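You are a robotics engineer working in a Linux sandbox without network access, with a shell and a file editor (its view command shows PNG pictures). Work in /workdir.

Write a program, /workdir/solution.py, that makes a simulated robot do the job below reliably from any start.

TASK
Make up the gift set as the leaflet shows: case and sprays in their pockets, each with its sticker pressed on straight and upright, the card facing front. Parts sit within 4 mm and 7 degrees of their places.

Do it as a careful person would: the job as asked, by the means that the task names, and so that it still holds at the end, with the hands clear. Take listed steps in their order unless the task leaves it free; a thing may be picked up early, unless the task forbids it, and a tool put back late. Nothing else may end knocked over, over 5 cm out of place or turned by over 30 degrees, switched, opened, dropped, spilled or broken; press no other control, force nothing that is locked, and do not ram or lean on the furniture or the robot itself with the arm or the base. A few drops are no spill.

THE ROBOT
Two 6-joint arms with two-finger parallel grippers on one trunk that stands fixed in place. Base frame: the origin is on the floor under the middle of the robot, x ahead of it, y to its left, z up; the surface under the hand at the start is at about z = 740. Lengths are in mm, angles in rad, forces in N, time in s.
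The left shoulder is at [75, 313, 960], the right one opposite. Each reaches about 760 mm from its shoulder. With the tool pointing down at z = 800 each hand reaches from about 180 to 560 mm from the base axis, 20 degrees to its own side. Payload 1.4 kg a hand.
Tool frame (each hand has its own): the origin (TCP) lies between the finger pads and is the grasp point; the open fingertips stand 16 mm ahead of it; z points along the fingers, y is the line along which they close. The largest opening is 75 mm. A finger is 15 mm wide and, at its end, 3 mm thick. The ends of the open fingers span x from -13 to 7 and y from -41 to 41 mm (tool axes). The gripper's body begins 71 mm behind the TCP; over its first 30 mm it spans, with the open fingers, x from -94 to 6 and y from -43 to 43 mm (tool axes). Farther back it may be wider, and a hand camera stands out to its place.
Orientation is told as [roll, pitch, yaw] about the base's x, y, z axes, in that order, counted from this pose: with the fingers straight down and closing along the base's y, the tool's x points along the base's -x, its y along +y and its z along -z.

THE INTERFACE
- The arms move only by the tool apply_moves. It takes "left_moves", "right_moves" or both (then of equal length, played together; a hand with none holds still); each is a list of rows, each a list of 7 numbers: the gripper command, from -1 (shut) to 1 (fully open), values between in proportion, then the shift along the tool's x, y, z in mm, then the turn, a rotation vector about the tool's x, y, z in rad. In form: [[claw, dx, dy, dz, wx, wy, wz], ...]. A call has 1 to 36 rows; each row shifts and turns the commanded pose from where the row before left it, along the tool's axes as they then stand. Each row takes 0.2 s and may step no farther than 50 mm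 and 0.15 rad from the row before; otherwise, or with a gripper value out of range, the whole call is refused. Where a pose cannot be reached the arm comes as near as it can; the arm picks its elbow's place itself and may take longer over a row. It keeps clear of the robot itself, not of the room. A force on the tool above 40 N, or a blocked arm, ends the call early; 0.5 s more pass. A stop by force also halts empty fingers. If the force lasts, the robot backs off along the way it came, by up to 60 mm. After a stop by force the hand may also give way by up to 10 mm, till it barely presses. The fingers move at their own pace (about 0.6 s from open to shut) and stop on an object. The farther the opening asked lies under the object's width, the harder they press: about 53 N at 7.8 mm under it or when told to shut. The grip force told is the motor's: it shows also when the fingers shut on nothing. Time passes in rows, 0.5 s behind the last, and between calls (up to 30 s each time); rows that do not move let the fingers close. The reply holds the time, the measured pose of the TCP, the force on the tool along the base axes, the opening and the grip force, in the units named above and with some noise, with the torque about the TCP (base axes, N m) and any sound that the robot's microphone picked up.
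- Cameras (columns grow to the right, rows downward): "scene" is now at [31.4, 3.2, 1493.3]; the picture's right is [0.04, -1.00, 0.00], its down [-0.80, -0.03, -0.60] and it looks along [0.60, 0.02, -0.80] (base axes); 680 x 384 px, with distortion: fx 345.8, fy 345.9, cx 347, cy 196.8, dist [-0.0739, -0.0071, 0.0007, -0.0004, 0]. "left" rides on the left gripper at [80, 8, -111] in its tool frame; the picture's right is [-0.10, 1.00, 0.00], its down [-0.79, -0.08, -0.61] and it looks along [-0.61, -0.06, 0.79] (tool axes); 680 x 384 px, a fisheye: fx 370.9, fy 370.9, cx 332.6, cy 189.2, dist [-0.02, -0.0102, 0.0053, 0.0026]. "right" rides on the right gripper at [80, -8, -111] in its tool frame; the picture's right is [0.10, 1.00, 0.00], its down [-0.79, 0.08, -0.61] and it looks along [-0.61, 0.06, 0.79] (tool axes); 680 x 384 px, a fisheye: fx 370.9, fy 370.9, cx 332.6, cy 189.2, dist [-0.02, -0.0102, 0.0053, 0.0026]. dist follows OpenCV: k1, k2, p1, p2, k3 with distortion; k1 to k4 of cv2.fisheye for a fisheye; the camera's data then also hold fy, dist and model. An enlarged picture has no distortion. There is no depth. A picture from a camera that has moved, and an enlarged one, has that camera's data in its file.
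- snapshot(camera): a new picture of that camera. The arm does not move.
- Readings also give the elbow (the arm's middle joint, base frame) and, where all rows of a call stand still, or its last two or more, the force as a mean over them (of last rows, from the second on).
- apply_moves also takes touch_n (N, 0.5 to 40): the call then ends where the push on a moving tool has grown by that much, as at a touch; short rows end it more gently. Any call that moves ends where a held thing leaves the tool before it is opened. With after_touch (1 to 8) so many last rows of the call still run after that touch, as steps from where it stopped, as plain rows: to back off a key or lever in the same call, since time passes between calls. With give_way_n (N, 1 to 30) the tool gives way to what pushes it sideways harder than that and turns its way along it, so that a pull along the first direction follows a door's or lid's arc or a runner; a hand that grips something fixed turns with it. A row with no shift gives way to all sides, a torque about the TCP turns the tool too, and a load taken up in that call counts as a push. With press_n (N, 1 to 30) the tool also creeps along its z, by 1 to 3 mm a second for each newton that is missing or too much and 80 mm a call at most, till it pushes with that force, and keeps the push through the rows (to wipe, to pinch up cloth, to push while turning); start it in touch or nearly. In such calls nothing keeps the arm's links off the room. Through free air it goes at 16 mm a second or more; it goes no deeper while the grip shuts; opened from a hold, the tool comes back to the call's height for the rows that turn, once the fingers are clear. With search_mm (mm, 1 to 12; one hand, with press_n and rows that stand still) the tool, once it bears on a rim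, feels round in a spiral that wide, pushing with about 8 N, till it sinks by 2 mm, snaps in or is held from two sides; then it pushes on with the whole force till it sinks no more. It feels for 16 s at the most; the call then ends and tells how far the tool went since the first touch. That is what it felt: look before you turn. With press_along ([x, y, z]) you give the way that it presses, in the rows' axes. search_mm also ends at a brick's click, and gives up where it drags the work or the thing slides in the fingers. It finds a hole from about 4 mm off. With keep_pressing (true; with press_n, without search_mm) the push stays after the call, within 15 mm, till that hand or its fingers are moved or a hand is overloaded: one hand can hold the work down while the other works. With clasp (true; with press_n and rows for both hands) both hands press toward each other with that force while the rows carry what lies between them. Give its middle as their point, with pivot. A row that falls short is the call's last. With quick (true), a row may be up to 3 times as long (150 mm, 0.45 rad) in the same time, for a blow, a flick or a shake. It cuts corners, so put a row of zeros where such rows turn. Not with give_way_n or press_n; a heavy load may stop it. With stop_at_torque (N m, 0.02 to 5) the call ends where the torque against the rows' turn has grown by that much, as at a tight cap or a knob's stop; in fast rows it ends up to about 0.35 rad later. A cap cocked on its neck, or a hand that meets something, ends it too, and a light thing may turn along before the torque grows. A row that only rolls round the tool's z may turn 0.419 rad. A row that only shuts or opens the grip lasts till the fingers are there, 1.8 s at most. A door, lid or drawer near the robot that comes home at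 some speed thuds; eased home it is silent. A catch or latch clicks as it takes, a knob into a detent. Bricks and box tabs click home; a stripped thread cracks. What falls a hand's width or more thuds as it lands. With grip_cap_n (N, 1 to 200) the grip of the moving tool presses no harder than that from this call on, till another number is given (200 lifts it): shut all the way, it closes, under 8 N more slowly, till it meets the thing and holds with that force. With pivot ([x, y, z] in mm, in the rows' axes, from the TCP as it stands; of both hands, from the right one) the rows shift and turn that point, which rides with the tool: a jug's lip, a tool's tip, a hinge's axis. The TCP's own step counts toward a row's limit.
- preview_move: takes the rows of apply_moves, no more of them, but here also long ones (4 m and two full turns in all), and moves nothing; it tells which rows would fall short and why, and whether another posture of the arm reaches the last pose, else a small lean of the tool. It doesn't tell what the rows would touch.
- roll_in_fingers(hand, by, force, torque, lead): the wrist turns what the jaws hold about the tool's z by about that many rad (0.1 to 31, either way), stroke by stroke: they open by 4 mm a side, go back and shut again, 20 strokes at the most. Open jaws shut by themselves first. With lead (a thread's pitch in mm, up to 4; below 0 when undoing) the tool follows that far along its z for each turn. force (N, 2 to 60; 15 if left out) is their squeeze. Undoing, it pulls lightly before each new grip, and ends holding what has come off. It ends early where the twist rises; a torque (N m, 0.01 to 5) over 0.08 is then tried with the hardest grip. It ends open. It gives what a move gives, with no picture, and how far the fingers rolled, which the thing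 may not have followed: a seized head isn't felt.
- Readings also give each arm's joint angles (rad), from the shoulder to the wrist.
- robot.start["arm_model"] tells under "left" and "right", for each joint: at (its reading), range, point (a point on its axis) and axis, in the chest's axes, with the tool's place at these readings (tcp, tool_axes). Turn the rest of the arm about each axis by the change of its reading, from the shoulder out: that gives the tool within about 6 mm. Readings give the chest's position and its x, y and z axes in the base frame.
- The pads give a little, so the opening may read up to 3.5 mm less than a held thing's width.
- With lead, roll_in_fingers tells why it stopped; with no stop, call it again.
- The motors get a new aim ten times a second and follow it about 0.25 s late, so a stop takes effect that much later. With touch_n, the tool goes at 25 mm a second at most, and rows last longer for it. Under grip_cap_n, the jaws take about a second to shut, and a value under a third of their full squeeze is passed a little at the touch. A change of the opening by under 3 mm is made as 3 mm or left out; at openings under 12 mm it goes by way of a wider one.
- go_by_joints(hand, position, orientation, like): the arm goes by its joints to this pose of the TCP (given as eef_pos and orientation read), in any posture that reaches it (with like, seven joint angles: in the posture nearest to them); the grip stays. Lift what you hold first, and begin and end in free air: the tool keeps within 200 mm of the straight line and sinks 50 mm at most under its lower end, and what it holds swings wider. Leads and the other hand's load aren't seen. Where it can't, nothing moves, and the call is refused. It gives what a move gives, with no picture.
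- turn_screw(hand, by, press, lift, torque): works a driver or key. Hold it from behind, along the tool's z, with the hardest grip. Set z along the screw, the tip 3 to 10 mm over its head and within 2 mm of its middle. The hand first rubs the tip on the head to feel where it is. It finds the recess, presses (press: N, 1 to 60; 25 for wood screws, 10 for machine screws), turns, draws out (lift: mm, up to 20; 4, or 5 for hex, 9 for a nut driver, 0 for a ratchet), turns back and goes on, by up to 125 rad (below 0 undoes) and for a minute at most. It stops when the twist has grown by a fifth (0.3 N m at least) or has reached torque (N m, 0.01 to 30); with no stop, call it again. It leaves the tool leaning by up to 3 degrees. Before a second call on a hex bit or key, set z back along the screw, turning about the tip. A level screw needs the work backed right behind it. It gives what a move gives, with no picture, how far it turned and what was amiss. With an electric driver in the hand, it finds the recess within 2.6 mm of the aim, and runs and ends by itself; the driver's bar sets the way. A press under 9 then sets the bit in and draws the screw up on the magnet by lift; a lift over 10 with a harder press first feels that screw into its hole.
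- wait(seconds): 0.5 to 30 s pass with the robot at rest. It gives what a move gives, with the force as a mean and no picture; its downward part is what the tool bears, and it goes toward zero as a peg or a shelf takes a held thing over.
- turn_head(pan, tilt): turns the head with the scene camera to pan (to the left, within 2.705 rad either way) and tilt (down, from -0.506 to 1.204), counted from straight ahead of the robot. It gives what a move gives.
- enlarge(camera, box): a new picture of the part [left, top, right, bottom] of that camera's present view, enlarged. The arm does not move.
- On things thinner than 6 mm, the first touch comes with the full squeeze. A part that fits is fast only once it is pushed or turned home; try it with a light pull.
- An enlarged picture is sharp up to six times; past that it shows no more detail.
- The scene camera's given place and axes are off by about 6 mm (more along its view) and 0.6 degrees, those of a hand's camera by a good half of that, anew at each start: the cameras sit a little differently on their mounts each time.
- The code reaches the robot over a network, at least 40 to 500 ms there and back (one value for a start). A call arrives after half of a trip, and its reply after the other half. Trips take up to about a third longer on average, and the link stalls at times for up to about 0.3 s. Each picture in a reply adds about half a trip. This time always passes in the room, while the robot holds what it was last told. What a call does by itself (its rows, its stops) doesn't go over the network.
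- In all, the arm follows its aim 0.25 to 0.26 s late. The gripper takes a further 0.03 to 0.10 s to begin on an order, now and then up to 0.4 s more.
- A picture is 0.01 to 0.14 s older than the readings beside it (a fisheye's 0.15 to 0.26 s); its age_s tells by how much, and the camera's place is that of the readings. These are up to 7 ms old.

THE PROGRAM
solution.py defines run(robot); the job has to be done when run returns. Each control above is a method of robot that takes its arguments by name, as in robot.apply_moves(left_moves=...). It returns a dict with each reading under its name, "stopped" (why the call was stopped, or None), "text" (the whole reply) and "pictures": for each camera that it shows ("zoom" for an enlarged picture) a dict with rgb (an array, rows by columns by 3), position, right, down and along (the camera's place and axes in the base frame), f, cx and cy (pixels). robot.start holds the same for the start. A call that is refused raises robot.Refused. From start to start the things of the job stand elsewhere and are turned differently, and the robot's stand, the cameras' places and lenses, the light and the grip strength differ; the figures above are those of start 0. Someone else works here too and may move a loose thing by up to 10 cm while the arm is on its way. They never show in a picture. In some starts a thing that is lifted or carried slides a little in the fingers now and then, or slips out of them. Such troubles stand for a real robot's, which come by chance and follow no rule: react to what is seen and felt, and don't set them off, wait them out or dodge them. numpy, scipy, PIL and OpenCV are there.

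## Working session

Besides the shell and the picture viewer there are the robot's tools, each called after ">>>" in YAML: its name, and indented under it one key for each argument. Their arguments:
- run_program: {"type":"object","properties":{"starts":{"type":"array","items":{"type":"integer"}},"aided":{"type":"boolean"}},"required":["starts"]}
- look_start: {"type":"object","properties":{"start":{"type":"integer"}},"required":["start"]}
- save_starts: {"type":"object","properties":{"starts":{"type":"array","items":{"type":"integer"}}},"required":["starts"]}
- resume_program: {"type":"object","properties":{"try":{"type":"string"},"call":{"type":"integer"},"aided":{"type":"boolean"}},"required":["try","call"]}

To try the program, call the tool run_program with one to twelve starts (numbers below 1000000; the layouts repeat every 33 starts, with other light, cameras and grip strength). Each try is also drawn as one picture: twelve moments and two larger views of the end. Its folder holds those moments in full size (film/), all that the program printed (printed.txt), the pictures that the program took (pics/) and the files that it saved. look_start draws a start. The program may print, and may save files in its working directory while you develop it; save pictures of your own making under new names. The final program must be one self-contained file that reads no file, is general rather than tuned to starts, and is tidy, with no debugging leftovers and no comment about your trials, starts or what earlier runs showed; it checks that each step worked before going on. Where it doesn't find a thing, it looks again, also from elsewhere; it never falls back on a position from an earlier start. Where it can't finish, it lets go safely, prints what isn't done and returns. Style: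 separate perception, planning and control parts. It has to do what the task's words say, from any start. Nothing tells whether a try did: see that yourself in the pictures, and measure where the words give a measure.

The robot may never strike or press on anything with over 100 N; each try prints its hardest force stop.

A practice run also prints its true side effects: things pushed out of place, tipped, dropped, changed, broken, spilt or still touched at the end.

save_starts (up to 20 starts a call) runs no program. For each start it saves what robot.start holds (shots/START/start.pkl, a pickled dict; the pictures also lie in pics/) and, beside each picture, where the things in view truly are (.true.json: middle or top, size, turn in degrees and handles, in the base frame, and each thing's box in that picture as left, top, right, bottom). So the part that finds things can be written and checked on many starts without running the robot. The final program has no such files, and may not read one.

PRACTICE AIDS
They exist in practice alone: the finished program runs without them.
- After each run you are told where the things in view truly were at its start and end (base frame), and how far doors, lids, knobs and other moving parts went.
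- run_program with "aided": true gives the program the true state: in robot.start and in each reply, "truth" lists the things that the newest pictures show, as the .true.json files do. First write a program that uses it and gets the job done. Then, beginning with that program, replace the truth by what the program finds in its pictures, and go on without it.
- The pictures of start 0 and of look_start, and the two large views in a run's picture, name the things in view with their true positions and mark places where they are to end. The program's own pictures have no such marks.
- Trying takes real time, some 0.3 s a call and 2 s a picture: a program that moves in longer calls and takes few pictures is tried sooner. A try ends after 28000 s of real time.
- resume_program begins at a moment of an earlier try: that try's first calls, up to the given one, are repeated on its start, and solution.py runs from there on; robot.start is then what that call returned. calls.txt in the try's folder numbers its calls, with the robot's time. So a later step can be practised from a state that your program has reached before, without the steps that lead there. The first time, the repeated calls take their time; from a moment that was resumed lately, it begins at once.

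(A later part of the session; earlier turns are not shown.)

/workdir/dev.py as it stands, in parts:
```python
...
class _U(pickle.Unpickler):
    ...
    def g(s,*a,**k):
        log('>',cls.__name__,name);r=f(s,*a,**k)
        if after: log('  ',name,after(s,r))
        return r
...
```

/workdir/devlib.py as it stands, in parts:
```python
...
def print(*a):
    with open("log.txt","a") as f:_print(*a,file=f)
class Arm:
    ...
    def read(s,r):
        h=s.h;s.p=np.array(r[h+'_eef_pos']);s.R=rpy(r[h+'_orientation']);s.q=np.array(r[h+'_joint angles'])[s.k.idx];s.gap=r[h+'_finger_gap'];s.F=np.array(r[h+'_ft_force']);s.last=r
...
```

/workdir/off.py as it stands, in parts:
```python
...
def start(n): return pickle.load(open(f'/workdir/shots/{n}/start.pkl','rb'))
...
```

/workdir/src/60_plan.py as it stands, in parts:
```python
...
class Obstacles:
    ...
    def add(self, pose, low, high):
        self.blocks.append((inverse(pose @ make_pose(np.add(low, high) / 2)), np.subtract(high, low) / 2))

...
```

```bash
cd /workdir; grep -h TROUBLE runs/0[2-6]*/log.txt | sed 's/^\[[0-9]* [0-9]*s\] //' | sed 's/row [0-9]*/row N/' | cut -c1-150 | sort | uniq -c | sort -rn | head -40; echo; grep -l "left the tool" runs/*/log.txt | tr '\n' ' '; echo; for r in runs/069*; do echo $r $(grep -c "> PartStep approach" $r/log.txt) $(grep -c "> PartStep refit" $r/log.txt) $(grep -c "> PartStep put" $r/log.txt) $(grep -c "CardStep draw_out" $r/log.txt); done
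```

```text
     53 TROUBLE the left arm was stopped: stopped in row N (left hand): the held thing left the tool; the commanded pose is now the measured one
     17 TROUBLE the card was not found
     16 TROUBLE the card does not go into its slot
     15 TROUBLE the blue spray is not seen in the fingers
     14 TROUBLE the left arm was stopped: it cannot go there
     10 TROUBLE a pose is out of reach
      7 TROUBLE the pink spray is not in its pocket
      7 TROUBLE the pink spray does not go down
      7 TROUBLE the card has slid back into its stand
      6 TROUBLE the pink spray lies where it cannot be gripped
      6 TROUBLE the card does not come out of its stand
      6 TROUBLE the blue spray lies where it cannot be gripped
      5 TROUBLE the card is not seen in the fingers
      3 TROUBLE the yellow case is not in its pocket
      3 TROUBLE the left hand has no clear way
      3 TROUBLE the left hand does not reach the pink spray
      3 TROUBLE the card is out of reach
      3 TROUBLE the blue spray is not in its pocket
      2 TROUBLE the right arm was stopped: it cannot go there
      2 TROUBLE the navy sticker is not pressed on all over
      2 TROUBLE the gift box was not found
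      2 TROUBLE the blue spray is no longer where it was
      1 TROUBLE the yellow case does not go into its pocket
      1 TROUBLE the pink spray does not go into its pocket
      1 TROUBLE the navy sticker is not where it was
      1 TROUBLE the left arm was stopped: stopped in row N (left hand): the arm was blocked; the commanded pose is now the measured one
      1 TROUBLE the fingers do not get around the card
      1 TROUBLE the fingers do not close on the card
      1 TROUBLE the card does not sit in its slot
      1 TROUBLE the blue spray does not go into its pocket

runs/019_start13/log.txt runs/049_start10/log.txt runs/050_start10/log.txt runs/051_start10/log.txt runs/052_start5/log.txt runs/053_start14/log.txt runs/053_start3/log.txt runs/053_start9/log.txt runs/056_start14/log.txt runs/056_start5/log.txt runs/056_start6/log.txt runs/056_start9/log.txt runs/057_start10/log.txt runs/057_start13/log.txt runs/057_start14/log.txt runs/057_start5/log.txt runs/057_start6/log.txt runs/057_start9/log.txt runs/058_start10/log.txt runs/058_start13/log.txt runs/058_start14/log.txt runs/058_start5/log.txt runs/058_start6/log.txt runs/058_start9/log.txt runs/060_start10/log.txt runs/060_start13/log.txt runs/060_start14/log.txt runs/060_start5/log.txt runs/060_start6/log.txt runs/060_start9/log.txt runs/061_start0/log.txt runs/061_start1/log.txt runs/061_start10/log.txt runs/061_start11/log.txt runs/061_start12/log.txt runs/061_start15/log.txt runs/061_start16/log.txt runs/061_start2/log.txt runs/061_start4/log.txt runs/061_start5/log.txt runs/061_start7/log.txt runs/061_start8/log.txt runs/062_start1/log.txt runs/063_start0/log.txt runs/063_start3/log.txt runs/068_start19/log.txt runs/069_start42/log.txt 
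runs/069_start33 6 20 6 4
runs/069_start35 3 9 3 1
runs/069_start36 3 10 3 2
runs/069_start37 3 9 3 1
runs/069_start38 3 9 3 2
runs/069_start40 3 9 3 1
runs/069_start42 3 9 3 2
runs/069_start43 4 12 4 3
runs/069_start46 3 9 3 1
runs/069_start47 3 9 3 1
runs/069_start50 3 9 3 1
runs/069_start51 3 9 3 2
```

```bash
cd /workdir; grep -H "not seen in the fingers\|no longer where" runs/0[2-6]*/log.txt | sed 's/runs\///; s/\/log.txt//' | cut -c1-120; grep -n "look_at_load" runs/069_start33/log.txt | grep held | cut -c1-230 | head -30
```

```text
025_start5:[119 187s] TROUBLE the blue spray is no longer where it was
026_start0:[106 152s] TROUBLE the blue spray is not seen in the fingers
026_start0:[134 203s] TROUBLE the blue spray is not seen in the fingers
026_start0:[163 253s] TROUBLE the blue spray is not seen in the fingers
026_start0:[190 303s] TROUBLE the blue spray is not seen in the fingers
026_start0:[220 354s] TROUBLE the blue spray is not seen in the fingers
026_start0:[249 406s] TROUBLE the blue spray is not seen in the fingers
026_start0:[280 459s] TROUBLE the blue spray is not seen in the fingers
026_start5:[92 145s] TROUBLE the blue spray is not seen in the fingers
026_start5:[119 203s] TROUBLE the blue spray is not seen in the fingers
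026_start5:[147 262s] TROUBLE the blue spray is not seen in the fingers
026_start5:[175 320s] TROUBLE the blue spray is not seen in the fingers
026_start5:[202 378s] TROUBLE the blue spray is not seen in the fingers
026_start5:[229 434s] TROUBLE the blue spray is not seen in the fingers
026_start5:[256 494s] TROUBLE the blue spray is not seen in the fingers
026_start5:[285 556s] TROUBLE the blue spray is not seen in the fingers
053_start9:[382 688s] TROUBLE the card is not seen in the fingers
056_start6:[104 113s] TROUBLE the card is not seen in the fingers
057_start14:[77 103s] TROUBLE the card is not seen in the fingers
061_start0:[472 775s] TROUBLE the card is not seen in the fingers
061_start16:[75 123s] TROUBLE the blue spray is no longer where it was
064_start15:[95 135s] TROUBLE the card is not seen in the fingers
30:[52 87s]    look_at_load TRUE [ -6. 168.  26.] yaw 179 tilt 0 | believed [ -5.5 167.6  24.9] rpy[ 0.5  0.2 -0.7] held [ 5.1 -0.  18.7] rpy[-179.6  -20.1  179.8]
35:[56 91s]    look_at_load TRUE [-13.  -1.  39.] yaw 180 tilt 0 | believed [-12.6  -0.3  38.9] rpy[-1.1  0.1 -0.1] held [ 4.8 -0.  18.9] rpy[179.2 -19.9 179.8]
39:[59 95s]    look_at_load TRUE [-13.  -1.  19.] yaw 180 tilt 1 | believed [-12.8  -0.5  18.3] rpy[0.3 0.1 0. ] held [ 4.9 -0.1 19. ] rpy[179.4 -19.9 179.9]
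55:[82 135s]    look_at_load TRUE [-13.   1.  39.] yaw 180 tilt 1 | believed [-14.1   0.8  39.4] rpy[ -0.5  -0.2 179.9] held [ 1.3 -0.2 18.2] rpy[-178.6   19.     0. ]
59:[85 143s]    look_at_load TRUE [-181.  202.    6.] yaw 75 tilt 1 | believed [-182.4  201.7    5.2] rpy[ 0.7 -0.3 74.8] held [ 1.5 -0.3 18.1] rpy[-178.4   19.3    0.1]
62:[87 145s]    look_at_load TRUE [-181.  201.  -14.] yaw 75 tilt 1 | believed [-182.4  201.5  -14.8] rpy[ 0.5 -0.2 75.3] held [ 1.5 -0.3 18.1] rpy[-178.4   19.4    0. ]
77:[103 178s]    look_at_load TRUE [-181.  201.   20.] yaw 75 tilt 0 | believed [-182.1  202.2   19.3] rpy[-0.3  0.2 74.7] held [ 3.6 -0.2 17.5] rpy[ 179.7  -20.2 -179.7]
82:[106 184s]    look_at_load TRUE [-12.   0.  39.] yaw 0 tilt 0 | believed [-12.4  -0.5  39.2] rpy[-0.7  0.2 -0.3] held [ 3.8 -0.1 17.1] rpy[ 179.   -20.3 -179.7]
86:[109 187s]    look_at_load TRUE [-13.   0.  17.] yaw 0 tilt 1 | believed [-13.8  -0.2  16.5] rpy[0.4 0.3 0.1] held [ 3.9 -0.2 17.3] rpy[ 179.2  -20.2 -179.6]
105:[135 241s]    look_at_load TRUE [-24.2 246.8  31. ] yaw 163 tilt 0 | believed [-25.7 249.5  29.8] rpy[ -0.5  -0.9 162.5] held [15.  -0.2 13.9] rpy[179.9  -0.1  -0. ]
109:[137 247s]    look_at_load TRUE [-26.5 243.8  20. ] yaw 60 tilt 2 | believed [-27.6 245.6  20. ] rpy[ 0.1 -0.2 59.7] held [15.1 -0.  13.4] rpy[180.    0.6  -0.1]
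112:[139 249s]    look_at_load TRUE [-27.5 247.8  -1. ] yaw 60 tilt 2 | believed [-28.8 248.8  -1.6] rpy[ 0.7  0.8 59.8] held [15.1 -0.1 13.5] rpy[-179.8    0.2   -0.1]
127:[157 284s]    look_at_load TRUE [-28.5 246.8  32. ] yaw 60 tilt 0 | believed [-27.4 249.2  30. ] rpy[ 0.7  2.7 59.8] held [-5.7 -0.6 26.4] rpy[ 179.7  -38.  -179.2]
132:[162 291s]    look_at_load TRUE [-13.  -82.5  41. ] yaw 0 tilt 1 | believed [-14.3 -82.1  40.7] rpy[-0.2 -1.1 -0.1] held [-5.  -0.6 26.1] rpy[ 179.3  -36.1 -179.7]
136:[165 294s]    look_at_load TRUE [-12.1 -78.5  23. ] yaw 1 tilt 1 | believed [-12.6 -78.   23.1] rpy[0.4 0.6 0.7] held [-5.3 -0.2 26.2] rpy[179.8 -36.2 179.6]
162:[196 348s]    look_at_load TRUE [ 62.9 326.4  29. ] yaw -7 tilt 1 | believed [ 60.7 329.8  27.9] rpy[ 0.8  0.3 -6.6] held [-9.  -0.1 22. ] rpy[179.9 -24.9 180. ]
167:[199 353s]    look_at_load TRUE [-16.   82.5  41. ] yaw 0 tilt 1 | believed [-15.   82.3  41.3] rpy[ 0.1  1.3 -0.2] held [-9.8 -0.1 22.2] rpy[ 179.7  -25.4 -180. ]
171:[202 356s]    look_at_load TRUE [-15.   82.5  20. ] yaw 0 tilt 1 | believed [-14.8  82.4  20.5] rpy[0.8 0.3 0. ] held [-9.6 -0.2 23. ] rpy[-179.9  -24.8  179.9]
```

```bash
cd /workdir; cp -r src src_069; awk 'length>120{print FILENAME": "FNR": "length}' src/*.py; cat ed.py; cat > lint.py <<'E'
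import ast,sys,re,builtins
src=open(sys.argv[1]).read();tree=ast.parse(src)
names={n.id for n in ast.walk(tree) if isinstance(n,ast.Name) and isinstance(n.ctx,ast.Load)}
attrs={n.attr for n in ast.walk(tree) if isinstance(n,ast.Attribute) and isinstance(n.ctx,ast.Load)}
stored={n.attr for n in ast.walk(tree) if isinstance(n,ast.Attribute) and isinstance(n.ctx,ast.Store)}
print('attrs stored never read',stored-attrs)
top=set()
for n in tree.body:
    if isinstance(n,(ast.FunctionDef,ast.ClassDef)): top.add(n.name)
    elif isinstance(n,ast.Assign):
        for t in n.targets: top|={x.id for x in ast.walk(t) if isinstance(x,ast.Name) and isinstance(x.ctx,ast.Store)}
    elif isinstance(n,(ast.Import,ast.ImportFrom)): top|={(a.asname or a.name) for a in n.names}
print('top unused',top-names)
for c in ast.walk(tree):
    if isinstance(c,ast.ClassDef):
        for m in c.body:
            if isinstance(m,ast.FunctionDef) and m.name not in attrs and not m.name.startswith('__'): print('method unused',c.name,m.name)
            if isinstance(m,ast.Assign):
                for t in m.targets:
                    for x in ast.walk(t):
                        if isinstance(x,ast.Name) and x.id not in attrs|names: print('class attr unused',c.name,x.id)
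for f in ast.walk(tree):
    if isinstance(f,ast.FunctionDef):
        st={n.id for n in ast.walk(f) if isinstance(n,ast.Name) and isinstance(n.ctx,ast.Store)}
        ar={a.arg for g in ast.walk(f) if isinstance(g,(ast.FunctionDef,ast.Lambda)) for a in g.args.args+([g.args.vararg] if g.args.vararg else [])+([g.args.kwarg] if g.args.kwarg else [])}
        ld={n.id for n in ast.walk(f) if isinstance(n,ast.Name) and isinstance(n.ctx,ast.Load)}
        inner={g.name for g in ast.walk(f) if isinstance(g,ast.FunctionDef)}|{h.name for h in ast.walk(f) if isinstance(h,ast.ExceptHandler)}
        if (st|ar)-ld-{'_','self'}: print('unused local',f.name,(st|ar)-ld-{'_','self'})
        und=ld-st-ar-top-inner-set(dir(builtins))
        if und: print('undefined?',f.name,und)
        if (st|ar)&top: print('shadows',f.name,(st|ar)&top)
        if f.end_lineno-f.lineno>30: print('long',f.name,f.end_lineno-f.lineno)
L=src.split('\n')
print('long lines',[i+1 for i,l in enumerate(L) if len(l)>120])
print('trailing ws',[i+1 for i,l in enumerate(L) if l!=l.rstrip()])
print('3+ blanks',[src[:m.start()].count('\n')+1 for m in re.finditer(r'\n\n\n\n',src)])
print('no 2 blanks',[i+1 for i,l in enumerate(L) if re.match(r'(def |class |@)',l) and not L[i-1].startswith('@') and not (L[i-1]=='' and (L[i-2]=='' or L[i-2].startswith('# ---')))])
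print(len(L),'lines')
E
cat src/*.py > /tmp/all.py; python lint.py /tmp/all.py
```

```text
src/35_things.py: 66: 123
src/35_things.py: 84: 132
src/40_cameras.py: 92: 122
src/45_scene.py: 144: 126
src/45_scene.py: 203: 124
src/45_scene.py: 214: 129
src/45_scene.py: 229: 125
src/45_scene.py: 253: 128
src/50_arm.py: 90: 131
src/60_plan.py: 108: 121
src/60_plan.py: 165: 125
src/64_plan_card.py: 37: 126
src/64_plan_card.py: 54: 133
src/64_plan_card.py: 62: 133
src/64_plan_card.py: 67: 122
src/70_job.py: 52: 131
src/70_job.py: 220: 124
src/75_sticker.py: 80: 129
src/75_sticker.py: 91: 127
src/78_card.py: 63: 125
src/78_card.py: 72: 131
src/78_card.py: 81: 123
def sub(f,*pairs):
    f='/workdir/'+f;s=open(f).read()
    for a,b in zip(pairs[::2],pairs[1::2]):
        assert s.count(a)==1,(f,a,s.count(a))
        s=s.replace(a,b)
    open(f,'w').write(s)
def between(f,a,b,new):
    f='/workdir/'+f;s=open(f).read();assert s.count(a)==1,(f,a,s.count(a));i=s.index(a);j=s.index(b,i+1) if b else len(s)
    open(f,'w').write(s[:i]+new+s[j:])
attrs stored never read {'force', '__doc__', 'squeeze'}
top unused {'wrapped', 'run'}
method unused View on_level
class attr unused Calibration OFFSET
long fit_outline 33
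undefined? pick_cost {'arm', 'obstacles', 'openings'}
undefined? seam {'self', 'view'}
long lines [410, 428, 561, 742, 801, 812, 827, 851, 946, 1254, 1311, 1434, 1451, 1459, 1464, 1523, 1691, 1832, 1843, 1979, 1988, 1997]
trailing ws []
3+ blanks [150]
no 2 blanks []
2122 lines
```

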